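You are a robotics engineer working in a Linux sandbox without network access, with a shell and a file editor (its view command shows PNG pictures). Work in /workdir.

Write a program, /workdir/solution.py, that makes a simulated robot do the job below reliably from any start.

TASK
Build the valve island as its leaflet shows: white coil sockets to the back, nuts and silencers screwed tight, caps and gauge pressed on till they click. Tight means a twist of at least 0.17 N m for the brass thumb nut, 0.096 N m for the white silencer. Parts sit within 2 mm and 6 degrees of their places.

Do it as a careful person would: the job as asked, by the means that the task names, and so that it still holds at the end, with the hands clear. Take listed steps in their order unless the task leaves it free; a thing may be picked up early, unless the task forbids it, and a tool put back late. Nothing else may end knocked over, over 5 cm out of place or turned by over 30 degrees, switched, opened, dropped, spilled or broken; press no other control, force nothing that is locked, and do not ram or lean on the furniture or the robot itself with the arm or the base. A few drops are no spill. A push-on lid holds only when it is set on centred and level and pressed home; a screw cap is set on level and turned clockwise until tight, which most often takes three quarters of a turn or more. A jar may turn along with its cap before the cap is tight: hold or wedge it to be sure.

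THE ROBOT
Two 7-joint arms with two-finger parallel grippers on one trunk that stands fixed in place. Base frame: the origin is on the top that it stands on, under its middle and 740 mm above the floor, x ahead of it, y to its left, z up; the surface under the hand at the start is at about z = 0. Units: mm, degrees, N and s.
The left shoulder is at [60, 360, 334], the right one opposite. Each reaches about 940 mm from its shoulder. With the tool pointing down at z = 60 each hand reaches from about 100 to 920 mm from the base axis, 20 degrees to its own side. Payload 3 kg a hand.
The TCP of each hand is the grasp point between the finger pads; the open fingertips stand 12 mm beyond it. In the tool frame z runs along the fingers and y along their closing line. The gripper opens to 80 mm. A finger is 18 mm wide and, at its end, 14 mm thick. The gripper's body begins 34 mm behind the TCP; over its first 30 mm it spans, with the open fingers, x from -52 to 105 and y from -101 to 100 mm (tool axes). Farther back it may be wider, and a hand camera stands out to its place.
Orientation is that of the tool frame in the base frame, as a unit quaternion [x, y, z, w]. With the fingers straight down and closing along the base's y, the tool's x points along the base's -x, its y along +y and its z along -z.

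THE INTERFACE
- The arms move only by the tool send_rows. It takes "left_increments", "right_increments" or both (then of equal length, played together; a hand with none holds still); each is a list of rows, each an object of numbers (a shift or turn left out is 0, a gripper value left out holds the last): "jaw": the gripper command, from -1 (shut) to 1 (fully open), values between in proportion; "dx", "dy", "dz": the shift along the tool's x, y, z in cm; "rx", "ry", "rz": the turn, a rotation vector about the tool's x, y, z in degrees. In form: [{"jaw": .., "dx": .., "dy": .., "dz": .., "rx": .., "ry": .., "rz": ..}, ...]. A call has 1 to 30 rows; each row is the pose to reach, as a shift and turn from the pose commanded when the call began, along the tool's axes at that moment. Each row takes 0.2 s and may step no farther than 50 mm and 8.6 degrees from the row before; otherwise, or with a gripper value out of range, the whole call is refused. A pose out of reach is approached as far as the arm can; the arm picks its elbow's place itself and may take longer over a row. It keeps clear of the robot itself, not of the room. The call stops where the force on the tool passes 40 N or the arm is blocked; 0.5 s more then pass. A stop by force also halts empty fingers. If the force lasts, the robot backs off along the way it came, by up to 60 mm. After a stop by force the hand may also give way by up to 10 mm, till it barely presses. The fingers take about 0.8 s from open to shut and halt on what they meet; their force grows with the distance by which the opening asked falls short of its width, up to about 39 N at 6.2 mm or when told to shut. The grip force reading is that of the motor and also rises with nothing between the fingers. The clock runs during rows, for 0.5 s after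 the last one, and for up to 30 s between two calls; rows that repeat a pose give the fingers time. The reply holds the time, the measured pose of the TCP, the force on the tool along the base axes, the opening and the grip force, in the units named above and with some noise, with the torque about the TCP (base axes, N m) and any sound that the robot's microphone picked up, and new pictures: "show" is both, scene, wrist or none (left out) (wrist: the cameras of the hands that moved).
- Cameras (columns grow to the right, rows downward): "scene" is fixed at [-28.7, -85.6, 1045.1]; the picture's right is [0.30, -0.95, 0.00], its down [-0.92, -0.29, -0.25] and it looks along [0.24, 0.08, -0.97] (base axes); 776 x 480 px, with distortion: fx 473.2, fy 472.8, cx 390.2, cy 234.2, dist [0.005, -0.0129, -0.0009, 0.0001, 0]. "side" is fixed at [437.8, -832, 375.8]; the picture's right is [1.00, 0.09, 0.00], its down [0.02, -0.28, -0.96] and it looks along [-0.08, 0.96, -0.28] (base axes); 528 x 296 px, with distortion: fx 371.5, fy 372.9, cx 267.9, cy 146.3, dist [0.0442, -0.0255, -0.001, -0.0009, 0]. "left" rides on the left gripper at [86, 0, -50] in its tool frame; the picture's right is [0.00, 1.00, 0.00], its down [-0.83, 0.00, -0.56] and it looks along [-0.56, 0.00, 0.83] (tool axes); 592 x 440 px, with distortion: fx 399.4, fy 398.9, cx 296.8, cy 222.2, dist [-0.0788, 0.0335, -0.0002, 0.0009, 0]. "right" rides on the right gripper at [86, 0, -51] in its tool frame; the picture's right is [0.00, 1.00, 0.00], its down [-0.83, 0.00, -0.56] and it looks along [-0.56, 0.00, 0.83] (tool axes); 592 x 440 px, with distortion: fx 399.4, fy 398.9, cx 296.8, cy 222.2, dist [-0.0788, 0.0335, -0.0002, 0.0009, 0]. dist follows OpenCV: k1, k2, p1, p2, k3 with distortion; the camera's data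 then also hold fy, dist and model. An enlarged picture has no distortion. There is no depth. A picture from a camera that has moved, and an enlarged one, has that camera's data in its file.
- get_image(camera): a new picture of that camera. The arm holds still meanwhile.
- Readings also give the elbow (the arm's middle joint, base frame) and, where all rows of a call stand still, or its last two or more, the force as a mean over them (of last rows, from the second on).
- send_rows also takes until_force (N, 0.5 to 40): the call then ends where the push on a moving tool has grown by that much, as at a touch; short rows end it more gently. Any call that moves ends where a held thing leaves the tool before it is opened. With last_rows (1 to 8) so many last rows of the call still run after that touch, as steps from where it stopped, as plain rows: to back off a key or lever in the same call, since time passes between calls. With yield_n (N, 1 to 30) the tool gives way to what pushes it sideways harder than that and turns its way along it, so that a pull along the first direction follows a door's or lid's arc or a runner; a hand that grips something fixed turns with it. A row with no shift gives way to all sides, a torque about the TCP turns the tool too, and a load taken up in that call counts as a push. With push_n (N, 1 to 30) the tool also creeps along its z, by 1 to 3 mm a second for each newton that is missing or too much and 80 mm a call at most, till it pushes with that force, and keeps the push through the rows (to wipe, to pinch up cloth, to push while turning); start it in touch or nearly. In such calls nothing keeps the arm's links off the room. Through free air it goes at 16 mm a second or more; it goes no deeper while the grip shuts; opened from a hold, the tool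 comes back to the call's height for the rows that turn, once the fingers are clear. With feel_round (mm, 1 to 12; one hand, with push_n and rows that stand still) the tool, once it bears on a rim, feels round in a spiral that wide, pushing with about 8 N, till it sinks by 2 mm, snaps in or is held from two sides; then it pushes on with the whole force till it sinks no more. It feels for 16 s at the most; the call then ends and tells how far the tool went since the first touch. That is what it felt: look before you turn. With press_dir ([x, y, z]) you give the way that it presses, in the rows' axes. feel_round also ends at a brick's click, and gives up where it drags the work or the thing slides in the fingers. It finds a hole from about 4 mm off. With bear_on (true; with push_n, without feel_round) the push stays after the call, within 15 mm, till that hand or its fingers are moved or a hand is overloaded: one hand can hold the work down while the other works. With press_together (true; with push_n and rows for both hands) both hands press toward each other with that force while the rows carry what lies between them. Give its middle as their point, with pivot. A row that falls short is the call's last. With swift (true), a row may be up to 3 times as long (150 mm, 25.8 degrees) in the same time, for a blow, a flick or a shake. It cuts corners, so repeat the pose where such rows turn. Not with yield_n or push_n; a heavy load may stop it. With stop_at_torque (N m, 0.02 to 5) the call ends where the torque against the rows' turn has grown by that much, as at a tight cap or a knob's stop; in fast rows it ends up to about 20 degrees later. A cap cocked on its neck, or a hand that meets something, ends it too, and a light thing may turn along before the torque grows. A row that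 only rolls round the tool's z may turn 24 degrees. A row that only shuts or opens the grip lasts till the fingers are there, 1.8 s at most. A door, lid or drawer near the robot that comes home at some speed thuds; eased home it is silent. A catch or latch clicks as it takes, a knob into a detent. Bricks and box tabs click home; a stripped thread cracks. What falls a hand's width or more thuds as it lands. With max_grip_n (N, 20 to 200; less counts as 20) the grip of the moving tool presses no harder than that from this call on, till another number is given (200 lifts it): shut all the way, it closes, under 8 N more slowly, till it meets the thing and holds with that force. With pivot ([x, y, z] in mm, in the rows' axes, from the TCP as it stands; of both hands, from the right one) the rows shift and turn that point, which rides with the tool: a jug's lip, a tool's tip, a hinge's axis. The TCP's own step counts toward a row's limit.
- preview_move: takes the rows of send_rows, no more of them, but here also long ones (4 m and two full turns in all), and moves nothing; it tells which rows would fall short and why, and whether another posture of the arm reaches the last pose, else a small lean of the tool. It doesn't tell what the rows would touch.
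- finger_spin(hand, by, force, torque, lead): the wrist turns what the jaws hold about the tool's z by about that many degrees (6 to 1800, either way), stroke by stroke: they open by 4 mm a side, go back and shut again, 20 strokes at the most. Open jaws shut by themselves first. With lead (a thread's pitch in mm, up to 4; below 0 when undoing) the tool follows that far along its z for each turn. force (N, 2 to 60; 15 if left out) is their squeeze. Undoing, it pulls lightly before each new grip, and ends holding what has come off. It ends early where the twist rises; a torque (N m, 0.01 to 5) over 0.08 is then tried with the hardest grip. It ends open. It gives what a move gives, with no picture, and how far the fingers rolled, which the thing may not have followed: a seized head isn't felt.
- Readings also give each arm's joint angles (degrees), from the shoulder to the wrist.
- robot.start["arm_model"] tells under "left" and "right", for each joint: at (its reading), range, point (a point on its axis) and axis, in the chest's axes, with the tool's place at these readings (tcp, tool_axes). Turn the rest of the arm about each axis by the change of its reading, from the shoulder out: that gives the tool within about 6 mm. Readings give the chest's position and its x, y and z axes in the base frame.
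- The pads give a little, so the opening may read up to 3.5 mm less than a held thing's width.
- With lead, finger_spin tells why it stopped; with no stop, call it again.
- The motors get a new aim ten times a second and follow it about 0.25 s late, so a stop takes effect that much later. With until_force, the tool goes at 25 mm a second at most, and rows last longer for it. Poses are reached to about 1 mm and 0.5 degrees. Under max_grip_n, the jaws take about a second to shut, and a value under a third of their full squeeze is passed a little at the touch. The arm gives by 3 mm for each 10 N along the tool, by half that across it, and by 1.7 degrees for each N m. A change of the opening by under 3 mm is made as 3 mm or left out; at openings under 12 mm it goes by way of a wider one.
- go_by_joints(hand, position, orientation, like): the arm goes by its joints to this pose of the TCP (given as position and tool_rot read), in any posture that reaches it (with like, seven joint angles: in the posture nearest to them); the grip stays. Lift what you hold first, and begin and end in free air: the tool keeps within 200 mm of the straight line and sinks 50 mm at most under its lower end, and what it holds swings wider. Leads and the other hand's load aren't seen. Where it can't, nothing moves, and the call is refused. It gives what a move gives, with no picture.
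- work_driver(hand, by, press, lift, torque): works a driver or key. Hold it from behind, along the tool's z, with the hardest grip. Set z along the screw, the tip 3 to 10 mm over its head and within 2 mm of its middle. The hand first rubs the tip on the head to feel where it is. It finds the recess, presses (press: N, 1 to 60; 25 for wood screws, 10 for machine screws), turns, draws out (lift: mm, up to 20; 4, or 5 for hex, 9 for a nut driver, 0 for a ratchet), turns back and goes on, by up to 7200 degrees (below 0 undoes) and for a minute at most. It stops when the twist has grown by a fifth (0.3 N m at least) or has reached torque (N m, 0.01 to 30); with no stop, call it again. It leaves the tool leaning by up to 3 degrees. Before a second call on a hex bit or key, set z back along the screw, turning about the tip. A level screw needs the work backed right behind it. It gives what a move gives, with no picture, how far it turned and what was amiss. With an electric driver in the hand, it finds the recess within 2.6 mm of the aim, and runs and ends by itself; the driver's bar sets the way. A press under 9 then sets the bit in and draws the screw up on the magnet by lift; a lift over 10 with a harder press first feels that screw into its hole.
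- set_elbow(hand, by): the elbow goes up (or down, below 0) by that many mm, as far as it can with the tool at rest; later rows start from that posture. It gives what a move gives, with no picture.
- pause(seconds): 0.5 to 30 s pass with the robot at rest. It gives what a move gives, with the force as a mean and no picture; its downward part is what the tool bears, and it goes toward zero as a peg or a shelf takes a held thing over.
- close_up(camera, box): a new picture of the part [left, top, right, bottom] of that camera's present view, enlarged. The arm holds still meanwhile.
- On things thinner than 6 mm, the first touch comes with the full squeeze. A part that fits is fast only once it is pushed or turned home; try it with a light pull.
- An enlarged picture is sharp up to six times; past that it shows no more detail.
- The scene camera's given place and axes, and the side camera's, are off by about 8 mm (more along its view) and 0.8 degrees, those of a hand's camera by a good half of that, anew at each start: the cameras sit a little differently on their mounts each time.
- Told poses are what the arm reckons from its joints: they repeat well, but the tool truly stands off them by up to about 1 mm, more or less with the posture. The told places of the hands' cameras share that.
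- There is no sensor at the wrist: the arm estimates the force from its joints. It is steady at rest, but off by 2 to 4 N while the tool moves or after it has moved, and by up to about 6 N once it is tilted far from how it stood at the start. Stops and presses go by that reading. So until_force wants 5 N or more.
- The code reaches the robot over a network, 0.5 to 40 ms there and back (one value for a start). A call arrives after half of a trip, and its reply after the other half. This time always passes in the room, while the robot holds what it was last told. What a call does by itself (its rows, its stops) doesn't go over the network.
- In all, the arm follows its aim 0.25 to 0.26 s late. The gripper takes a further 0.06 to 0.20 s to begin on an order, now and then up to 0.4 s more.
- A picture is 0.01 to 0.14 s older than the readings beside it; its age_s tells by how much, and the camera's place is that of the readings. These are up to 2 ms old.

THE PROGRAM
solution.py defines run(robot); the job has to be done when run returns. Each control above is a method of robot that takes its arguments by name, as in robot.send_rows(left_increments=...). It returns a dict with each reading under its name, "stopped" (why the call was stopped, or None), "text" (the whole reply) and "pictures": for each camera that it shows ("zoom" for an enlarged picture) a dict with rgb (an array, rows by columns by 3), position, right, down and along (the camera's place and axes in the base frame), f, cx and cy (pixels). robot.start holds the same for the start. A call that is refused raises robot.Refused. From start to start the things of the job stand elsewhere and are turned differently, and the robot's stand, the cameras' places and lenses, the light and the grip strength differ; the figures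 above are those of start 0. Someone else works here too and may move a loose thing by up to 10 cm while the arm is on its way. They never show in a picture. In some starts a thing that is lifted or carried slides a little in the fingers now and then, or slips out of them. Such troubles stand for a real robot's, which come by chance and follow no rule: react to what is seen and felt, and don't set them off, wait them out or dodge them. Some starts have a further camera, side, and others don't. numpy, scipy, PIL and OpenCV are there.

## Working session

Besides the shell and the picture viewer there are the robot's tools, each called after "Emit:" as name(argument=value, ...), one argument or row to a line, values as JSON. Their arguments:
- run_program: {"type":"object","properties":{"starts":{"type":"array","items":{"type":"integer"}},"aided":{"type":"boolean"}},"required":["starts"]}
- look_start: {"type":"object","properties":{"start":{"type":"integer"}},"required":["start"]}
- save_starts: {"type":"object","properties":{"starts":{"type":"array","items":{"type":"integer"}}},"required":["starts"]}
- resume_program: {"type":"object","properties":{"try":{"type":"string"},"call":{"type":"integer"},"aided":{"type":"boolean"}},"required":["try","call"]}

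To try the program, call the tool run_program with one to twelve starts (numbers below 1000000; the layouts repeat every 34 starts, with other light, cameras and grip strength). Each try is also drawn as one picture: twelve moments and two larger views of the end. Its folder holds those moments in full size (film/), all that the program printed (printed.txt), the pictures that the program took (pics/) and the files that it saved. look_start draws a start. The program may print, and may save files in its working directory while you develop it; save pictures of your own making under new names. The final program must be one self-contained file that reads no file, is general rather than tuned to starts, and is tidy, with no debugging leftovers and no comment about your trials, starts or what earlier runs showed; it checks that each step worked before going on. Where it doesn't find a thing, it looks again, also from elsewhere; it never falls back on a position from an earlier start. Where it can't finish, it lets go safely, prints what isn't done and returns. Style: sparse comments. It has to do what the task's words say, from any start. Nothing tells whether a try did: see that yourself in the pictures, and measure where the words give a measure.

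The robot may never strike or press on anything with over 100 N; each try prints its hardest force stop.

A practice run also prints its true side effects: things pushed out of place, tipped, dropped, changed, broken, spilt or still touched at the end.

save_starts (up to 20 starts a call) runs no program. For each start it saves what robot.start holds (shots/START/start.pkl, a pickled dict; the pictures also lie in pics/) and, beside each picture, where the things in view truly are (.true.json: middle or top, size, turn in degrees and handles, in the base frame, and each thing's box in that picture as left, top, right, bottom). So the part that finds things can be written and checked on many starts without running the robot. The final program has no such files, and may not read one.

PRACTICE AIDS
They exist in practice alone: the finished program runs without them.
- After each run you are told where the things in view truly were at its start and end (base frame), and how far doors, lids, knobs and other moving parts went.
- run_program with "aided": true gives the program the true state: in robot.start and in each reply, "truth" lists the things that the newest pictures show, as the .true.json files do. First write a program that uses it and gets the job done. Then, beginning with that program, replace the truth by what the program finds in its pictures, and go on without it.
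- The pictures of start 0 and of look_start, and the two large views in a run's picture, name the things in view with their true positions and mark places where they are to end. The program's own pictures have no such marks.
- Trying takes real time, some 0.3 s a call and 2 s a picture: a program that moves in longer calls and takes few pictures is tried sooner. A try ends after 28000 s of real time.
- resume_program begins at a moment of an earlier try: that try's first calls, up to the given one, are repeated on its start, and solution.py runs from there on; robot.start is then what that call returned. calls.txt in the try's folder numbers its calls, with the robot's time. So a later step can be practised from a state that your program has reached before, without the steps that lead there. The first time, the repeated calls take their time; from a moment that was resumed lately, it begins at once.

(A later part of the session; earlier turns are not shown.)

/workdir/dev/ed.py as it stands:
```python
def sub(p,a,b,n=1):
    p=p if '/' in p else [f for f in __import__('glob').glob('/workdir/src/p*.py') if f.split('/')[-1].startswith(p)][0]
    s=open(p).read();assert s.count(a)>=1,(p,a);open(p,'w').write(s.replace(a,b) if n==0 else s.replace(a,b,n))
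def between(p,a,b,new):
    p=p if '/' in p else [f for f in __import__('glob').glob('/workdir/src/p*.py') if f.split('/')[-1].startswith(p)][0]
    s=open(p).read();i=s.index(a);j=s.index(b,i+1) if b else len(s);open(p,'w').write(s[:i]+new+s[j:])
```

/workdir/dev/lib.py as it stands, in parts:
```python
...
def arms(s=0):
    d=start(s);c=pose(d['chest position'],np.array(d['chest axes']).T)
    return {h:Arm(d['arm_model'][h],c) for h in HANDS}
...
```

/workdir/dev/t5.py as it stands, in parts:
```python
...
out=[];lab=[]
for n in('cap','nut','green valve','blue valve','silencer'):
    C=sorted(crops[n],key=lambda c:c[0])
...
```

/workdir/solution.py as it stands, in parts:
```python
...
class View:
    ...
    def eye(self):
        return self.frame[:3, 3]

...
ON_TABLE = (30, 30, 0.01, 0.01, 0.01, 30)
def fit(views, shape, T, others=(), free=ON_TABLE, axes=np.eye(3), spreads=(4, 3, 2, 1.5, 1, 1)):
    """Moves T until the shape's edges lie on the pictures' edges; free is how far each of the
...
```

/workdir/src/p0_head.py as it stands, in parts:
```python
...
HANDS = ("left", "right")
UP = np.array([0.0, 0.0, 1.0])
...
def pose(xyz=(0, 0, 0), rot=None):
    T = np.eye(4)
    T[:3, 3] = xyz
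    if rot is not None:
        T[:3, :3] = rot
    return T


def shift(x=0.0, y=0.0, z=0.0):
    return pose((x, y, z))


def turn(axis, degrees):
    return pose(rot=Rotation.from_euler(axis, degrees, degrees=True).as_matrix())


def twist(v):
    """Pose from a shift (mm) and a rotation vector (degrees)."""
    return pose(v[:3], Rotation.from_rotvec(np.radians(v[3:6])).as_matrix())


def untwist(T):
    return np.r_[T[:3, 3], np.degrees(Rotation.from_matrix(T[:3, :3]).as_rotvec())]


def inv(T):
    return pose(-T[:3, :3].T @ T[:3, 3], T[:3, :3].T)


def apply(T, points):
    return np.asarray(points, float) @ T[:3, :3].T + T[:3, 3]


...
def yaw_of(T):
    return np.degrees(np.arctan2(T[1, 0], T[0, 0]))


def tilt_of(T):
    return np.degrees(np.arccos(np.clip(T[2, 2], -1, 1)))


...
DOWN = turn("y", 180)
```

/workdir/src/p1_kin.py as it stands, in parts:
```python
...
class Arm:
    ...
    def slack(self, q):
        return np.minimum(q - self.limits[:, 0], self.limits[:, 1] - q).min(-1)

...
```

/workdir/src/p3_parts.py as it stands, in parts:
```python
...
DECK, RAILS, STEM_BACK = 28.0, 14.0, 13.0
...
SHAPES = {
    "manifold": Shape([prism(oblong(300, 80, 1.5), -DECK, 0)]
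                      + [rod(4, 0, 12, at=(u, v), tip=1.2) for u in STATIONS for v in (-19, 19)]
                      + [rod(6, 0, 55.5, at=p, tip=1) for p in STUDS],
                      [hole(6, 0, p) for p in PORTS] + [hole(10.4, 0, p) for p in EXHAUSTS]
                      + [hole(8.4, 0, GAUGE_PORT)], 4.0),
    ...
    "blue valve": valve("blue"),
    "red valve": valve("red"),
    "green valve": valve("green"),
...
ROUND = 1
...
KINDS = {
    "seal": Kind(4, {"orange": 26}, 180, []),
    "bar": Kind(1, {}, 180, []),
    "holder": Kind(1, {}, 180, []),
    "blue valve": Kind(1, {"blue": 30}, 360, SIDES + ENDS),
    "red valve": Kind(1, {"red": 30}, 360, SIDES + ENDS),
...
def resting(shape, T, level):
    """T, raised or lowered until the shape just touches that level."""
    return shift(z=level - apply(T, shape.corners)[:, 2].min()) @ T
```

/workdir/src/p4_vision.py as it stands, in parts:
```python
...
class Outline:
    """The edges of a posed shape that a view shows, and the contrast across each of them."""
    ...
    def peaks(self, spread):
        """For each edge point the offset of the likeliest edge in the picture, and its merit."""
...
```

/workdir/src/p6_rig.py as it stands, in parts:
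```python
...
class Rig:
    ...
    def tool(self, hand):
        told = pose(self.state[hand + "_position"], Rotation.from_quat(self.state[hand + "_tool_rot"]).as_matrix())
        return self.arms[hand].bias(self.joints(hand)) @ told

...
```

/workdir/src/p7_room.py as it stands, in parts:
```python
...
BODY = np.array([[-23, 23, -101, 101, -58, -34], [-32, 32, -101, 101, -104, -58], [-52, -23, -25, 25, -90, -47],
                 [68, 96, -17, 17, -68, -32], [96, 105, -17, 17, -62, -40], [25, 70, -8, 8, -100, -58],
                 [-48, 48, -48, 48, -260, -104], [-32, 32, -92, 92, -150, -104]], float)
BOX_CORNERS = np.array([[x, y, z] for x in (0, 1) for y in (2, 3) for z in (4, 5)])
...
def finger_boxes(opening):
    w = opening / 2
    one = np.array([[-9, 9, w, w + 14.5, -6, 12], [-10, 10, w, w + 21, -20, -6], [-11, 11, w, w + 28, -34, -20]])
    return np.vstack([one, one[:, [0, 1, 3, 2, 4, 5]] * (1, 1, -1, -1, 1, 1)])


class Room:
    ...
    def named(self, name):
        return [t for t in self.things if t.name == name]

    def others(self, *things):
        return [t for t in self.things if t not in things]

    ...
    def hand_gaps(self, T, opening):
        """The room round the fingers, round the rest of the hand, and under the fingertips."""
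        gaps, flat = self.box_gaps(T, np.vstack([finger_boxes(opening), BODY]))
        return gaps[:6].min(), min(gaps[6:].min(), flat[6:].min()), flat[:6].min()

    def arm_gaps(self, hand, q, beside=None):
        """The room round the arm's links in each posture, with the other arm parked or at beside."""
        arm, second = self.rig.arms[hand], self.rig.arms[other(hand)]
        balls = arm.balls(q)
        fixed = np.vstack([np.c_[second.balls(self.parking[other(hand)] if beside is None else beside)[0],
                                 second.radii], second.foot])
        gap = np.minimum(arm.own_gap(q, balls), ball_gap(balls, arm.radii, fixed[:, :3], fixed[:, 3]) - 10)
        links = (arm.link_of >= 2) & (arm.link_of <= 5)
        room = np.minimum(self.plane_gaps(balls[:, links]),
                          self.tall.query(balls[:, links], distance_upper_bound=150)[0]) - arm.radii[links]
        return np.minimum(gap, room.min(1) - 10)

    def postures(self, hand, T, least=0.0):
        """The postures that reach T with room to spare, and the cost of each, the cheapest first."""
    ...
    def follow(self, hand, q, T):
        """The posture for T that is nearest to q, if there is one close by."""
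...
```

```bash
cd /workdir && cat src/p9_finder.py dev/lib.py dev/logwrap.py dev/mock.py dev/t4.py dev/build.py dev/ed.py; ls exp runs
```

```text
# ---------------------------------------------------------------- keeping track of the parts

class Finder:
    def __init__(self, survey):
        self.survey, self.room, self.rig = survey, survey.room, survey.rig

    def on_bench(self, points):
        local = apply(inv(self.room.island), points)
        clear = (points[:, 0] > -110) & (local[:, 1] < WALL) & (abs(local[:, 0]) < 600)
        for x, y, radius in [(0, 0, 50)] + [(*arm.shoulder[:2], 92) for arm in self.rig.arms.values()]:
            clear &= np.hypot(np.maximum(points[:, 0] - x, 0), points[:, 1] - y) > radius
        return clear

    def missing(self, name):
        held = [load[0] for load in self.room.loads.values() if load]
        return KINDS[name].count - sum(t.name == name for t in self.room.things + held)

    def supports(self, name, fallen):
        """The levels that a part may lie on, each with the thing that gives it."""
        room = self.room
        out = [(room.table, None)]
        if name in ("seal", "bar"):
            out = [(room.table + RAILS, None)] + out * fallen
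        if fallen and name != "holder":
            for support, height in (("manifold", 0), ("rack", 5), ("holder", 15)):
                out += [(t.T[2, 3] + height, t) for t in room.named(support)]
        return out

    def spot(self, views, name, fallen=False, near=None, radius=1e4):
        """What may be further parts of that name in these views, the best first."""
        room, found = self.room, []
        known = [t for t in room.things if t.name != "strangers" and not (t.name == "rack" and name == "bar")]
        for level, support in self.supports(name, fallen):
            def where(points):
                keep = self.on_bench(points)
                if near is not None:
                    keep &= np.linalg.norm((points - near)[:, :2], axis=1) < radius
                if support:
                    keep &= support.shape.depth(apply(inv(support.T), points * (1, 1, 0) + (level - 2) * UP)) < 10
                return keep

            if KINDS[name].patches:
                found += candidates(views, name, known, level, where, fallen, max(1, self.missing(name)))
            else:
                found += find_drilled(views, name, known, level, where)
        for holder in room.named("holder") if name == "silencer" else ():
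            for x in (-60.3, 0, 60.3):
                found.append(self.refit(views, Thing(name, holder.T @ shift(x, 0, 15)), (1, 1, 0.5, 0.01, 0.01, 30)))
        found = [t for t in found if not any(overlap(t, k) for k in room.named(name))]
        return sorted(found, key=lambda t: -t.score)

    def refit(self, views, thing, free=ON_TABLE, slack=2.0, aside=None):
        """The thing as the best of these views have it, if it is within about slack of where it was."""
        others = posed(self.room.others(thing, aside))
        top = thing.centre + UP * (apply(thing.T, thing.shape.corners)[:, 2].max() - thing.centre[2])
        views = best_views(views, top, others)
        if not views:
            return Thing(thing.name, thing.T, 0.0)
        scale = max(1.0, views[0].focal[0] / np.linalg.norm(views[0].eye - top))
        T = fit(views, thing.shape, thing.T, others, free, spreads=np.geomspace(slack * scale, 1, 5))
        return Thing(thing.name, T, rate(views, thing.shape, T, others))

    def accept(self, thing):
        room = self.room
        room.replace([], [thing])
        if thing.name == "bar" and abs(thing.T[2, 3] - room.table - RAILS) < 1:
            back = thing.T @ turn("z", 0 if thing.T[:3, 1] @ room.island[:3, 1] > 0 else 180)
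            room.replace(room.named("rack"), [Thing("rack", back @ shift(0, -72, -RAILS))])

    def take_stock(self):
        room, views = self.room, self.survey.views
        room.replace(room.named("leaflet"), [find_leaflet(views, room.island, (-380, -100)),
                                             find_leaflet(views, room.island, (440, 520))])
        doubts = {}
        for name in KINDS:
            for thing in self.spot(views, name):
                if self.missing(name) and not any(overlap(thing, t) for t in room.things if t.loose and t.name == name):
                    if thing.score > LIKELY:
                        self.accept(thing)
                    else:
                        doubts.setdefault(name, thing.centre)
        room.replace([], find_strangers(views, room.island, room.things))
        return doubts
import os;os.environ['OMP_NUM_THREADS']=os.environ['OPENBLAS_NUM_THREADS']='1'
import sys,pickle,json,time,glob
sys.path.insert(0,'/workdir/dev')
for _f in sorted(glob.glob('/workdir/src/p*.py')): exec(compile(open(_f).read(),_f,'exec'))
from sheet import sheet
np.set_printoptions(precision=2,suppress=True,linewidth=200)
def start(s): return pickle.load(open(f'/workdir/shots/{s}/start.pkl','rb'))
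def things(s):
    seen={}
    for f in glob.glob(f'/workdir/shots/{s}/pics/*.true.json'):
        for t in json.load(open(f))['things']: seen[(t['name'],tuple(t['centre']))]=t
    return list(seen.values())
def arms(s=0):
    d=start(s);c=pose(d['chest position'],np.array(d['chest axes']).T)
    return {h:Arm(d['arm_model'][h],c) for h in HANDS}
def views_of(run,cams=None):
    cams=cams or {}
    out=[]
    for p in pickle.load(open(f'/workdir/runs/{run}/log.pkl','rb')):
        v=View(p,cams.setdefault(p['cam'],Camera()));v.p=p;out.append(v)
    return out
def overlay(view,items,z=4,pad=12,others=(),box=None):
    O=[Outline(view,s,T,[*others,*[x for x in items if x[1] is not T]]) for s,T in items]
    uv=np.vstack([o.uv for o in O]+[np.zeros((0,2))])
    if box is None:
        if len(uv)==0: return view.rgb
        lo=np.maximum(uv.min(0)-pad,0).astype(int);hi=np.minimum(uv.max(0)+pad,(view.width,view.height)).astype(int)
    else: lo,hi=np.array(box[:2]),np.array(box[2:])
    im=cv2.resize(view.rgb[lo[1]:hi[1],lo[0]:hi[0]],None,fx=z,fy=z,interpolation=cv2.INTER_CUBIC)
    for p in uv: cv2.circle(im,tuple((((p-lo+.5)*z-.5)*8).astype(int).tolist()),int(8*max(1,z/4)),(255,0,255),-1,cv2.LINE_AA,3)
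    return im
def calls(run):
    out=[]
    with open(f'/workdir/runs/{run}/calls.pkl','rb') as f:
        while True:
            try: out.append(pickle.load(f))
            except Exception: break
    files=sorted(glob.glob(f'/workdir/runs/{run}/pics/*.png'));used={}
    for name,args,reply,dt in out:
        for cam,p in reply.get('pictures',{}).items():
            mine=[x for x in files if x.endswith(f'_{cam}.png')]
            k=used.get(cam,0)
            while k<len(mine) and np.abs(np.array(json.load(open(mine[k][:-3]+'json'))['position'] if json.load(open(mine[k][:-3]+'json')).get('position') else p['position'])-p['position']).max()>.2: k+=1
            if k<len(mine): p['file']=mine[k]
            used[cam]=k+1
    return out
def loaded(reply):
    r=dict(reply)
    if 'pictures' in r: r['pictures']={c:{**p,'rgb':cv2.imread(p['file'])[:,:,::-1].copy()} for c,p in r['pictures'].items() if 'file' in p}
    return r
class Replay:
    """Feeds the logged replies back, whatever is asked, as long as the controls match."""
    class Refused(Exception): pass
    def __init__(s,run): s.log=calls(run);s.start=loaded(s.log[0][2]);s.i=0
    def __getattr__(s,name):
        def f(**k):
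            s.i+=1
            if s.i>=len(s.log) or s.log[s.i][0]!=name: raise EOFError(f'replay differs at {s.i}: {name}')
            if 'refused' in s.log[s.i][2]: raise s.Refused(s.log[s.i][2]['refused'])
            return loaded(s.log[s.i][2])
        return f
def run_views(run,upto=10**9):
    """The rig and the hand views of a run, without replaying its logic."""
    R=Replay(run);rig=Rig(R);vs=[]
    for i,(name,args,reply,dt) in enumerate(R.log[1:upto],1):
        if name=='get_image' and args['camera'] in HANDS and 'refused' not in reply:
            R.i=i-1;v=rig.look(args['camera']);v.call=i;v.hand=args['camera'];v.tool=rig.tool(v.hand);v.opening=rig.opening(v.hand);v.q=rig.joints(v.hand);vs.append(v)
        elif name!='get_image': rig.state.update({k:x for k,x in reply.items() if k!='pictures'})
    return rig,vs
def surveyed(run,upto=10**9):
    """A Survey as it stands after the cameras are settled, from a run's pictures."""
    import os
    rig,vs=run_views(run,upto);room=Room(rig);sv=Survey(room);f=f'/workdir/runs/{run}/sight.pkl'
    if os.path.exists(f): Ts=pickle.load(open(f,'rb'))
    else: Ts=[sight_manifold(v) for v in vs];pickle.dump(Ts,open(f,'wb'))
    sv.views=vs;sv.sightings=[(v,T) for v,T in zip(vs,Ts) if T is not None]
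    T=shift(*np.median([T[:3,3] for v,T in sv.sightings],0))@turn('z',-90)
    room.things=[Thing('manifold',T),Thing('fittings',T)];sv.set_island(T);sv.settle_cameras()
    return sv


import pickle as _pickle, time as _time, traceback as _tb
class _Log:
    def __init__(s, robot):
        s.r, s.Refused, s.start, s.n = robot, robot.Refused, robot.start, 0
        s.f = open("calls.pkl", "wb"); s.put("start", {}, robot.start, 0)
    def put(s, name, args, reply, dt):
        reply = dict(reply)
        if "pictures" in reply: reply["pictures"] = {c: {k: v for k, v in p.items() if k != "rgb"} for c, p in reply["pictures"].items()}
        _pickle.dump((name, args, reply, dt), s.f); s.f.flush()
    def __getattr__(s, name):
        def f(**k):
            t = _time.time(); s.n += 1
            try: r = getattr(s.r, name)(**k)
            except s.Refused as e:
                s.put(name, k, {"refused": str(e)}, _time.time() - t); raise
            s.put(name, k, r, _time.time() - t); return r
        return f
_run = run
def run(robot):
    t, c = _time.time(), _time.process_time()
    try: _run(_Log(robot))
    except Exception: print(_tb.format_exc()[-900:])
    print("wall", round(_time.time() - t), "cpu", round(_time.process_time() - c))
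"""Kinematic stand-in for the robot with a flat-shaded renderer, for catching logic errors offline."""
from lib import *
RGB={None:(150,150,140),'black':(40,40,37),'white':(190,188,175),'orange':(184,103,47),'red':(136,48,40),'green':(49,106,69),'blue':(50,80,127),'brass':(135,100,45),'yellow':(169,137,32)}
ALIAS={'orange seal plate':'seal','black blanking block':'block','clamp bar':'bar','solenoid coil':'coil','brass thumb nut':'nut','yellow coil cap':'cap'}
def truth_pose(t):
    n=ALIAS.get(t['name'],t['name']);R=turn('z',t['yaw'])
    return n,shift(*t['centre'])@R@shift(*-SHAPES[n].middle)
def faces(solid):
    if not hasattr(solid,'F'):
        solid.F=[]
        for p in solid.planes:
            c=solid.corners[abs(solid.corners@p[:3]+p[3])<2e-3];c=np.unique(c.round(4),axis=0)
            if len(c)<3: continue
            a=unit(c[0]-c.mean(0));b=np.cross(p[:3],a);d=c-c.mean(0);solid.F.append((c[np.argsort(np.arctan2(d@b,d@a))],p[:3]))
    return solid.F
def render(view,items,island,rng):
    K=2;H,W=view.height*K,view.width*K
    if not hasattr(view.camera,'rays'):
        g=np.stack(np.meshgrid((np.arange(W)+.5)/K-.5,(np.arange(H)+.5)/K-.5),-1).reshape(-1,1,2)
        xy=cv2.undistortPoints((g-view.centre)/view.focal,np.eye(3),view.dist).reshape(H,W,2);view.camera.rays=np.dstack([xy,np.ones((H,W))]).astype(np.float32)
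    F=view.frame;r=view.camera.rays@F[:3,:3].T.astype(np.float32);eye=F[:3,3]
    z=np.where(r[...,2]<-1e-3,-eye[2]/np.minimum(r[...,2],-1e-3),1e4).astype(np.float32)
    B=inv(island);p=(r*z[...,None]+eye.astype(np.float32))@B[:2,:3].T.astype(np.float32)+B[:2,3].astype(np.float32)
    im=np.empty((H,W,3),np.float32);im[:]=(150,145,125)
    im[(abs(p[...,0])<405)&(p[...,1]>-115)&(p[...,1]<420)]=(78,86,88);im[(p[...,0]>425)&(p[...,1]>-115)&(p[...,1]<420)]=(90,100,68)
    def poly(X,n,col,bias=0):
        if (apply(inv(F),X)[:,2]<8).any() or n@(eye-X[0])<=0: return
        X=np.vstack([np.linspace(a,b,int(np.linalg.norm(b-a)/15)+1,endpoint=False) for a,b in zip(X,np.roll(X,-1,0))])
        uv=(view.project(X)+.5)*K-.5;lo=np.maximum(np.floor(uv.min(0)),0).astype(int);hi=np.minimum(np.ceil(uv.max(0))+1,(W,H)).astype(int)
        if (hi<=lo).any(): return
        m=np.zeros((hi[1]-lo[1],hi[0]-lo[0]),np.uint8);cv2.fillPoly(m,[((uv-lo)*16).round().astype(np.int32)],1,shift=4)
        S=np.s_[lo[1]:hi[1],lo[0]:hi[0]];d=(n@(X[0]-eye))/np.minimum(r[S]@n.astype(np.float32),-1e-4)-bias
        m=(m>0)&(d<z[S]);z[S][m]=d[m];im[S][m]=col
    for name,shape,T in items:
        c=apply(T,shape.middle)
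        if shape.radius<60 and not view.inside(view.project(c),-150): continue
        for s in shape.solids:
            col=np.array(RGB[s.colour]if name not in('leaflet','finger','rack') else {'leaflet':(200,198,185),'finger':(45,42,40),'rack':(120,120,110)}[name],float)
            for c,n in faces(s):
                n=T[:3,:3]@n;poly(apply(T,c),n,col*(.72+.28*n[2]+.12*n[1]+.06*n[0]))
        h=shape.edges[shape.edge_tones==1]
        for k in range(0,len(h)-15,16): poly(apply(T,h[k:k+16,0]),T[:3,:3]@h[k,2],(14,14,14),.6)
    im=cv2.GaussianBlur(cv2.resize(im,(view.width,view.height),interpolation=cv2.INTER_AREA),(0,0),.7)
    return np.clip(im+rng.normal(0,1.5,im.shape),0,255).astype(np.uint8)
class Mock:
    class Refused(Exception): pass
    def __init__(s,n,extra=None):
        s.start=start(n);s.A=arms(n);s.rng=np.random.default_rng(n);s.t=0;s.n=0;s.pics=0
        s.q={h:np.array(s.start[h+'_joint angles']) for h in HANDS};s.T={h:s.A[h].tools(s.q[h])[0] for h in HANDS};s.op=dict.fromkeys(HANDS,80.);s.held=dict.fromkeys(HANDS)
        M=pickle.load(open('/workdir/tmp/Ms.pkl','rb'))[n] if n!=4 else shift(290,420,0)
        s.M=shift(*M[:2,3],28)@turn('z',-90);s.things=[Thing('manifold',s.M),Thing('fittings',s.M),Thing('leaflet',s.M@shift(0,215,-28)),Thing('leaflet',s.M@shift(691,213,-28))]
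        s.things+=[Thing(*truth_pose(t)) for t in things(n)]
        S=[t for t in s.things if t.name=='seal'];s.things.append(Thing('rack',shift(*np.mean([t.T[:2,3] for t in S],0),0)@turn('z',yaw_of(S[0].T))))
        def free(name,R,box):
            for i in range(999):
                t=Thing(name,s.M@shift(s.rng.uniform(*box[:2]),s.rng.uniform(*box[2:]),-28)@turn('z',s.rng.uniform(-30,30) if name=='holder' else s.rng.uniform(0,360))@R);t.T=resting(t.shape,t.T,0)
                if t.T[0,3]>110 and all(o.shape.depth(apply(inv(o.T)@t.T,t.shape.cloud)).min()>4 for o in s.things): s.things.append(t);return t
        H=free('holder',np.eye(4),(200,300,60,190));free('gauge',np.eye(4),(250,400,-100,280))
        for i in range(3-sum(t.name=='cap' for t in s.things)): free('cap',np.eye(4),(0,400,-150,200))
        free('silencer',KINDS['silencer'].fallen[0],(-100,250,-150,190))
        if n%2: free('silencer',KINDS['silencer'].fallen[0],(-100,250,-150,190))
        else: s.things.append(Thing('silencer',H.T@shift(z=15)))
        s.cam={}
        for h in HANDS:
            v=View(s.start['pictures'][h],Camera());v.camera.fix=twist(s.rng.normal(0,1,6)*(4,4,4,.4,.4,.4))
            T=pose(s.start[h+'_position'],Rotation.from_quat(s.start[h+'_tool_rot']).as_matrix());s.cam[h]=(v,inv(T)@v.told)
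        s.hits=[]
    def reply(s,dt=0,stopped=None,**k):
        s.t+=dt;s.n+=1;r=dict(time_s=s.t,stopped=stopped,text='',pictures={},**k)
        for h in HANDS:
            r.update({h+'_position':s.T[h][:3,3].tolist(),h+'_tool_rot':Rotation.from_matrix(s.T[h][:3,:3]).as_quat().tolist(),h+'_joint angles':s.q[h].tolist(),h+'_opening':s.op[h],h+'_gripper_force':40. if s.held[h] else 0.,h+'_wrist_force':[0,0,0],h+'_wrist_torque':[0,0,0]})
        return r
    def put(s,h,T,like):
        q=s.A[h].postures(T,1.,.2)
        if not len(q): return False
        s.q[h]=q[np.argmin(np.linalg.norm(q-like,axis=1))];s.T[h]=T
        if s.held[h]: s.held[h][0].T=T@s.held[h][1]
        return True
    def go_by_joints(s,hand,position,orientation,like):
        q=s.q[hand]
        if not s.put(hand,pose(position,Rotation.from_quat(orientation).as_matrix()),np.array(like)): raise s.Refused('no posture')
        return s.reply(.8+abs(q-s.q[hand]).max()/50)
    def preview_move(s,**k): return {'text':''}
    def get_image(s,camera):
        v,m=s.cam[camera];v.told=s.T[camera]@m;v.locate();s.pics+=1
        items=[(t.name,t.shape,t.T) for t in s.things]+[('finger',SHAPES['finger'],s.T[camera]@turn('z',a)@shift(y=s.op[camera]/2+1)) for a in(0,180)]
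        p=dict(s.start['pictures'][camera]);p.update(rgb=render(v,items,s.M,s.rng),position=v.told[:3,3],right=v.told[:3,0],down=v.told[:3,1],along=v.told[:3,2])
        r=s.reply();r['pictures']={camera:p};return r
    def pause(s,seconds): return s.reply(seconds)
from mock import *
for s in eval(sys.argv[1]):
    sv=surveyed(f'006_start{s}');room=sv.room;M=room.island;vs=sv.views;t0=time.time();F=Finder(sv)
    truth=[Thing(*truth_pose(t)) for t in things(s)]
    def show(k):
        c=[t for t in truth if t.name==k.name and np.linalg.norm(t.centre-k.centre)<15]
        if not c: return f'({k.centre[0]:.0f},{k.centre[1]:.0f}){k.score:.2f}'
        return f'{k.score:.2f}[{np.linalg.norm((c[0].centre-k.centre)[:2]):.1f}'+(f',{wrap(yaw_of(k.T)-yaw_of(c[0].T),KINDS[k.name].period):.0f}]' if abs(wrap(yaw_of(k.T)-yaw_of(c[0].T),KINDS[k.name].period))>2 else ']')
    d=F.take_stock()
    print(s,' | '.join(n.split()[0]+' '+' '.join(show(k) for k in room.named(n)) for n in KINDS),'MISSING',{n:F.missing(n) for n in KINDS if F.missing(n)},{n:p[:2].round() for n,p in d.items()},f'{time.time()-t0:.0f}s',[[x.corners.mean(0)[:2].round().tolist() for x in k.shape.solids] for k in room.named('strangers')])
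import glob,sys
def text(extra=()):
    return ''.join(open(f).read() for f in sorted(glob.glob('/workdir/src/p*.py'))+list(extra))
if __name__=='__main__':
    open('/workdir/solution.py','w').write(text(sys.argv[1:]))
def sub(p,a,b,n=1):
    p=p if '/' in p else [f for f in __import__('glob').glob('/workdir/src/p*.py') if f.split('/')[-1].startswith(p)][0]
    s=open(p).read();assert s.count(a)>=1,(p,a);open(p,'w').write(s.replace(a,b) if n==0 else s.replace(a,b,n))
def between(p,a,b,new):
    p=p if '/' in p else [f for f in __import__('glob').glob('/workdir/src/p*.py') if f.split('/')[-1].startswith(p)][0]
    s=open(p).read();i=s.index(a);j=s.index(b,i+1) if b else len(s);open(p,'w').write(s[:i]+new+s[j:])
exp:
e1.py

runs:
003_start10
004_start10
005_start10
005_start22
005_start44
005_start5
006_start0
006_start12
006_start16
006_start25
006_start3
006_start4
006_start7
006_start9
```

View /workdir/start0/pics/000_scene.png

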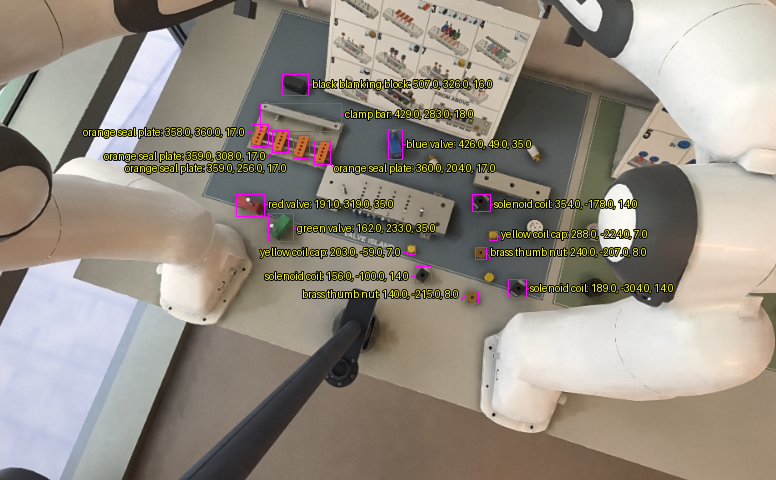

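```bash
cd /workdir && cat exp/e1.py; ls tmp | head -50; ls runs/006_start0 runs/006_start0/pics | head -50; tail -5 runs/006_start0/calls.txt | cut -c1-300; cat runs/006_start0/printed.txt | tail -20 | cut -c1-300
```

```text
def run(robot):
    rig = Rig(robot); room = Room(rig); sv = Survey(room)
    sv.explore()
    print("views", len(sv.views), "sight", len(sv.sightings), "t", rig.state["time_s"], np.round(untwist(room.island), 1))
    rng = np.random.default_rng(int(abs(room.island[1, 3]) * 100))
    for h in HANDS: room.park(h)
    n = 0
    while n < 40:
        h = HANDS[n % 2]; arm = rig.arms[h]
        T = shift(rng.uniform(20, 200), rng.uniform(-450, 450), 25) @ turn("z", rng.uniform(0, 360)) @ turn("y", rng.uniform(0, 35)) @ turn("z", rng.uniform(0, 360)) @ DOWN
        q = arm.postures(T, 6.0)
        if not len(q): continue
        g = room.arm_gaps(h, q).max()
        if not -45 < g < 25: continue
        n += 1
        robot.preview_move(**{h + "_increments": [dict(zip(ROW_KEYS, (untwist(inv(rig.tool(h)) @ T) * (.1, .1, .1, 1, 1, 1)).tolist()))]})
A.pkl
Ms.pkl
a.png
a3.png
a4.png
b.png
o0.png
o1.png
o1.txt
o2.txt
obs.pkl
prof
sheet0.png
sheet12.png
sheet18.png
sheet24.png
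sheet30.png
sheet6.png
sight0.pkl
sight12.pkl
sight16.pkl
sight25.pkl
sight3.pkl
sight4.pkl
sight7.pkl
sight9.pkl
runs/006_start0:
calls.pkl
calls.txt
film
film.png
pics
printed.txt
sight.pkl
solution.py

runs/006_start0/pics:
000_left.json
000_left.png
000_right.json
000_right.png
000_scene.json
000_scene.png
000_side.json
000_side.png
010_left.json
010_left.png
022_left.json
022_left.png
026_left.json
026_left.png
028_left.json
028_left.png
032_left.json
032_left.png
035_left.json
035_left.png
039_left.json
039_left.png
041_left.json
041_left.png
045_left.json
045_left.png
050_left.json
050_left.png
055_right.json
055_right.png
058_right.json
058_right.png
060_right.json
060_right.png
064_right.json
064_right.png
066_right.json
066_right.png
070_right.json
105 104.8 s preview_move
106 104.8 s preview_move
107 104.8 s preview_move
108 104.8 s preview_move
109 104.9 s preview_move
views 19 sight 14 t 100.8 [ 2.931e+02  3.060e+01  2.940e+01 -0.000e+00  1.000e-01 -9.010e+01]
wall 207 cpu 6
```

```bash
cd /workdir
python3 - <<'E'
import sys; sys.path.insert(0,'dev')
from ed import *
between('p4','def fit(views','def tone_fill','''def fit(views, shape, T, others=(), free=ON_TABLE, axes=np.eye(3), spreads=(4, 3, 2, 1.5, 1, 1), riders=()):
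    """Moves T until the shape's edges lie on the pictures' edges; free is how far each of the three
    shifts and three turns about the given axes may plausibly go. Riders are posed shapes that move along."""
    centre, moved = apply(T, shape.middle), np.zeros(6)
    basis, start = pose(centre, axes), T
    stiffness = np.diag(1 / np.array(free, float) ** 2)
    for spread in spreads:
        rows, misses, weights = [], [], []
        group = [(shape, T)] + [(s, T @ inv(start) @ S) for s, S in riders]
        for view, member in itertools.product(views, group):
            o = Outline(view, *member, [*others, *(g for g in group if g is not member)], 2 * spread)
            if o.count >= 6:
                offset, merit = o.peaks(spread)
                arm = o.points - apply(T, shape.middle)
                rows.append(np.c_[o.pull @ axes, np.radians(np.cross(arm, o.pull)) @ axes])
                misses.append(offset)
                weights.append(o.weight * merit ** 2)
        if not rows:
            break
        J, miss, weight = np.vstack(rows), np.concatenate(misses), np.concatenate(weights)
        step = np.zeros(6)
        for _ in range(4):
            w = weight / (1 + ((miss - J @ step) / (0.5 * spread)) ** 2) ** 2
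            step = np.linalg.solve(J.T @ (J * w[:, None]) + stiffness, J.T @ (w * miss) - stiffness @ moved)
        moved += step
        T = basis @ twist(moved) @ inv(basis) @ start
    return T


''')
E
cat > src/pa_plan.py <<'E'


# ---------------------------------------------------------------- ways to take a part and put it down

X, Y, Z = np.eye(3)
# Where the pads go: a point of the part, the closing line (None for any line across its axis), the width
# there, and how far the fingertips pass the point. The first is the best.
VALVE_HOLDS = [((0, STEM_BACK, 48), None, 9, 10), ((0, 0, 18), Y, 52, 7), ((0, 0, 18), X, 22, 7)]
HOLDS = {
    "seal": [((0, 0, 2.5), Y, 52, 4.5), ((0, 0, 2.5), X, 22, 4.5)],
    "blue valve": VALVE_HOLDS,
    "red valve": VALVE_HOLDS,
    "green valve": VALVE_HOLDS,
    "block": [((0, 0, 21), Y, 52, 10), ((0, 0, 21), X, 22, 10)],
    "bar": [((x, 0, 4), Y, 16, 3) for x in (8, -8, 17, -17)],
    "nut": [((0, 0, 10), None, 24.5, 8)],
    "coil": [((0, 4.5, 18), Y, 33, 8), ((0, 0, 18), X, 22, 8)],
    "cap": [((0, 0, 8), None, 18, 6.5)],
    "silencer": [((0, 0, 24), None, 18, 8)],
    "gauge": [((0, 0, 27), None, 40, 6)],
}
PITCHES = range(-50, 71, 10)


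class Berth:
    """A place for a part. It meets its pins or its hole at the height entry over that place, and may be let
    go up to drop too high; sweep is the turn that the wrist must be able to make there."""

    def __init__(self, name, T, entry=0.0, drop=1.5, sweep=0.0, base=None):
        self.name, self.T, self.entry, self.drop, self.sweep, self.base = name, T, entry, drop, sweep, base


class Stance:
    """A pose of the tool at a part, with the opening that has most room there and the arm's postures."""

    def __init__(self, T, lift, opening, cost):
        self.T, self.lift, self.opening, self.cost = T, lift, opening, cost
        self.q = self.high = self.q_high = None


class Plan:
    def __init__(self, hand, part, hold, pick, berth, goal, place, cost):
        self.hand, self.part, self.hold, self.pick = hand, part, hold, pick
        self.berth, self.goal, self.place, self.cost = berth, goal, place, cost


def line_yaw(line):
    """The yaw of a tool that closes along this level line."""
    return np.degrees(np.arctan2(-line[0], line[1]))


def alike(A, B, mm, degrees):
    change = untwist(inv(A) @ B)
    return np.linalg.norm(change[:3]) < mm and np.linalg.norm(change[3:]) < degrees


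class Planner:
    def __init__(self, room):
        self.room, self.failed, self.memo = room, [], {}

    def grips(self, part):
        """Rows of cost, hold and tool pose, for all the ways to close the fingers level on the part."""
        out, axis = [], part.T[:3, 2]
        for rank, hold in enumerate(HOLDS[part.name]):
            point, line, _, depth = hold
            if line is None and abs(axis[2]) > 0.97:
                yaws = yaw_of(part.T) + np.arange(0, 360, 15)
            else:
                line = np.cross(axis, UP) if line is None else part.T[:3, :3] @ line
                yaws = line_yaw(line) + np.array([0, 180]) if abs(line[2]) < 0.3 else ()
            for yaw, pitch in itertools.product(yaws, PITCHES):
                T = shift(*apply(part.T, point)) @ turn("z", yaw) @ DOWN @ turn("y", pitch) @ shift(z=depth - 12)
                out.append((2.0 * rank + abs(pitch) / 5, hold, T))
        return sorted(out, key=lambda grip: grip[0])

    def clearance(self, T, width, most):
        """A stance at T, or up to most above it, if the hand has room there."""
        room = self.room
        for lift in np.arange(0, most + 0.1, 1.0):
            at = shift(z=lift) @ T
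            fingers, body, floor = room.hand_gaps(at, width + 5)
            short = max(0.9 - min(fingers, floor), 4 - body)
            if short <= 0:
                break
            if lift + short > most:
                return None
        else:
            return None
        sides = []
        for spare in (14, 9, 5):
            if room.hand_gaps(at, width + spare)[0] > 0.9:
                sides.append((min(room.hand_gaps(shift(z=3) @ at, width + spare)[0], spare / 2), width + spare))
        side, opening = max(sides)
        return Stance(at, lift, opening, 12 * np.exp(-side / 1.5) + 6 * np.exp(-body / 6) + 0.4 * lift)

    def stance(self, hand, T, width, most, hang, sweep=0.0):
        """The same, if this arm also gets there from above, with a load that hangs so far below the tool."""
        key = (T.round(1) + 0.0).tobytes(), width, most
        if key not in self.memo:
            self.memo[key] = self.clearance(T, width, most)
        if (hand, key) not in self.memo:
            self.memo[hand, key] = self.memo[key] and self.posture(hand, copy.copy(self.memo[key]), hang, sweep)
        return self.memo[hand, key]

    def posture(self, hand, stance, hang, sweep):
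        room, T = self.room, stance.T
        for angle in np.linspace(0, sweep, int(sweep / 15) + 1)[1:]:
            fingers, body, _ = room.hand_gaps(T @ turn("z", angle), stance.opening)
            if fingers < 0.9 or body < 4:
                return None
        q, cost = room.postures(hand, T)
        if sweep and len(q):
            ends = q + sweep * np.eye(7)[6] * np.sign(room.rig.arms[hand].axes[6] @ room.rig.arms[hand].tool[:3, 2])
            keep = (room.rig.arms[hand].slack(ends) > 8) & (room.arm_gaps(hand, ends) > 0)
            q, cost = q[keep], cost[keep]
        if not len(q):
            return None
        stance.high = room.overhead(T, hang)
        stance.q, stance.q_high = q[0], room.follow(hand, q[0], stance.high)
        if stance.q_high is None or min(room.hand_gaps(stance.high, stance.opening)) < 10:
            return None
        stance.cost += cost[0] + 9 * sum(h == hand and alike(F, T, 20, 25) for h, F in self.failed)
        return stance

    def goals(self, berth, held):
        """The poses that all count as the berth's, as far as the fingers close level at them."""
        period, line = KINDS[berth.name].period, (berth.T @ inv(held))[:3, 1]
        if abs(line[2]) > 0.3:
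            return []
        yaws = np.arange(0, 360, period if berth.base else 45)
        if period == ROUND:
            yaws = np.arange(0, 360, 15) + yaw_of(self.room.island) - line_yaw(line)
        return [pose(berth.T[:3, 3], (turn("z", yaw) @ berth.T)[:3, :3]) for yaw in yaws]

    def put(self, hand, held, width, berth):
        """The cheapest way to bring a part that is so held to the berth, as cost, goal and stance."""
        best = (np.inf, None, None)
        for goal in self.goals(berth, held):
            T = goal @ inv(held)
            slant = tilt_of(T @ DOWN)
            if slant > (2.5 if berth.sweep else 82):
                break
            hang = T[2, 3] - apply(goal, SHAPES[berth.name].corners)[:, 2].min()
            stance = self.stance(hand, T, width, berth.drop, hang, berth.sweep)
            if stance and stance.cost + slant / 8 < best[0]:
                best = (stance.cost + slant / 8, goal, stance)
        return best

    def plan(self, part, berth):
        """The cheapest way to take the part to the berth in one move, if there is any."""
        best, bottom = None, apply(part.T, part.shape.corners)[:, 2].min()
        self.memo = {}
        for base, hold, T in self.grips(part):
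            if best and best.cost < base + 4:
                break
            slant = tilt_of(berth.T @ inv(part.T) @ T @ DOWN)
            for hand in HANDS if slant <= (2.5 if berth.sweep else 82) else ():
                pick = self.stance(hand, T, hold[2], 5.0, T[2, 3] - bottom)
                if pick and (best is None or base + pick.cost < best.cost):
                    cost, goal, place = self.put(hand, inv(pick.T) @ part.T, hold[2], berth)
                    if place:
                        cost += base + pick.cost + np.abs(place.q - pick.q).max() / 60
                        if best is None or cost < best.cost:
                            best = Plan(hand, part, hold, pick, berth, goal, place, cost)
        return best

    def free_spots(self, part):
        """Points of the bench with room all round, in easy reach, the best first."""
        room = self.room
        spots = np.array([(x, y, room.table) for x in range(200, 521, 20) for y in range(-420, 561, 20)], float)
        local = apply(inv(room.island), spots)
        spots = spots[(abs(local[:, 0]) < 380) & (local[:, 1] < 160)]
        flat = np.vstack([apply(t.T, t.shape.cloud)[:, :2] for t in room.others(part)])
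        free = cKDTree(flat).query(spots[:, :2])[0] - part.shape.radius
        merit = np.minimum(free, 70) - np.linalg.norm((spots - (400, room.island[1, 3] / 2, 0)) * (2, 1, 0), axis=1) / 12
        out = []
        for i in np.argsort(-merit):
            if free[i] > 15 and all(np.linalg.norm(spots[i] - p) > 90 for p in out):
                out.append(spots[i])
        return out[:6]

    def rests(self, part):
        """Where the part can be put down to be taken anew: upright if that can be, else nearer to upright."""
        room, name = self.room, part.name
        if name == "silencer":
            for holder in room.named("holder"):
                for x in (0, -60.3, 60.3):
                    berth = Berth(name, holder.T @ shift(x, 0, 15), 8, 4, base=holder)
                    if all(np.linalg.norm((t.T - berth.T)[:3, 3]) > 15 for t in room.named(name)):
                        yield berth
        ways = [] if name == "silencer" else [np.eye(4)]
        if tilt_of(part.T) > 120:
            ways += [pose(rot=Rotation.from_rotvec(a * np.pi / 2).as_matrix()) for a in (X, -X, Y, -Y)]
        if tilt_of(part.T) > 20:
            ways.append(pose(rot=part.T[:3, :3]))
        spots = self.free_spots(part)
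        for R, spot in itertools.product(ways, spots):
            T = shift(*spot) @ turn("z", yaw_of(room.island)) @ R @ shift(*-part.shape.middle)
            yield Berth(name, resting(part.shape, T, room.table))
E
python3 - <<'E'
import sys; sys.path.insert(0,'/workdir/dev')
from ed import *
sub('p7','    def arm_gaps(self','''    def overhead(self, T, hang=0.0):
        """T, raised until the hand, and a load that hangs so far under the TCP, pass over the island."""
        low = min(apply(T, np.vstack([finger_boxes(80), BODY])[:, BOX_CORNERS])[..., 2].min(), T[2, 3] - hang)
        return shift(z=max(self.table + 130 - low, 70)) @ T

    def arm_gaps(self''')
E
```

```text
(no output)
```

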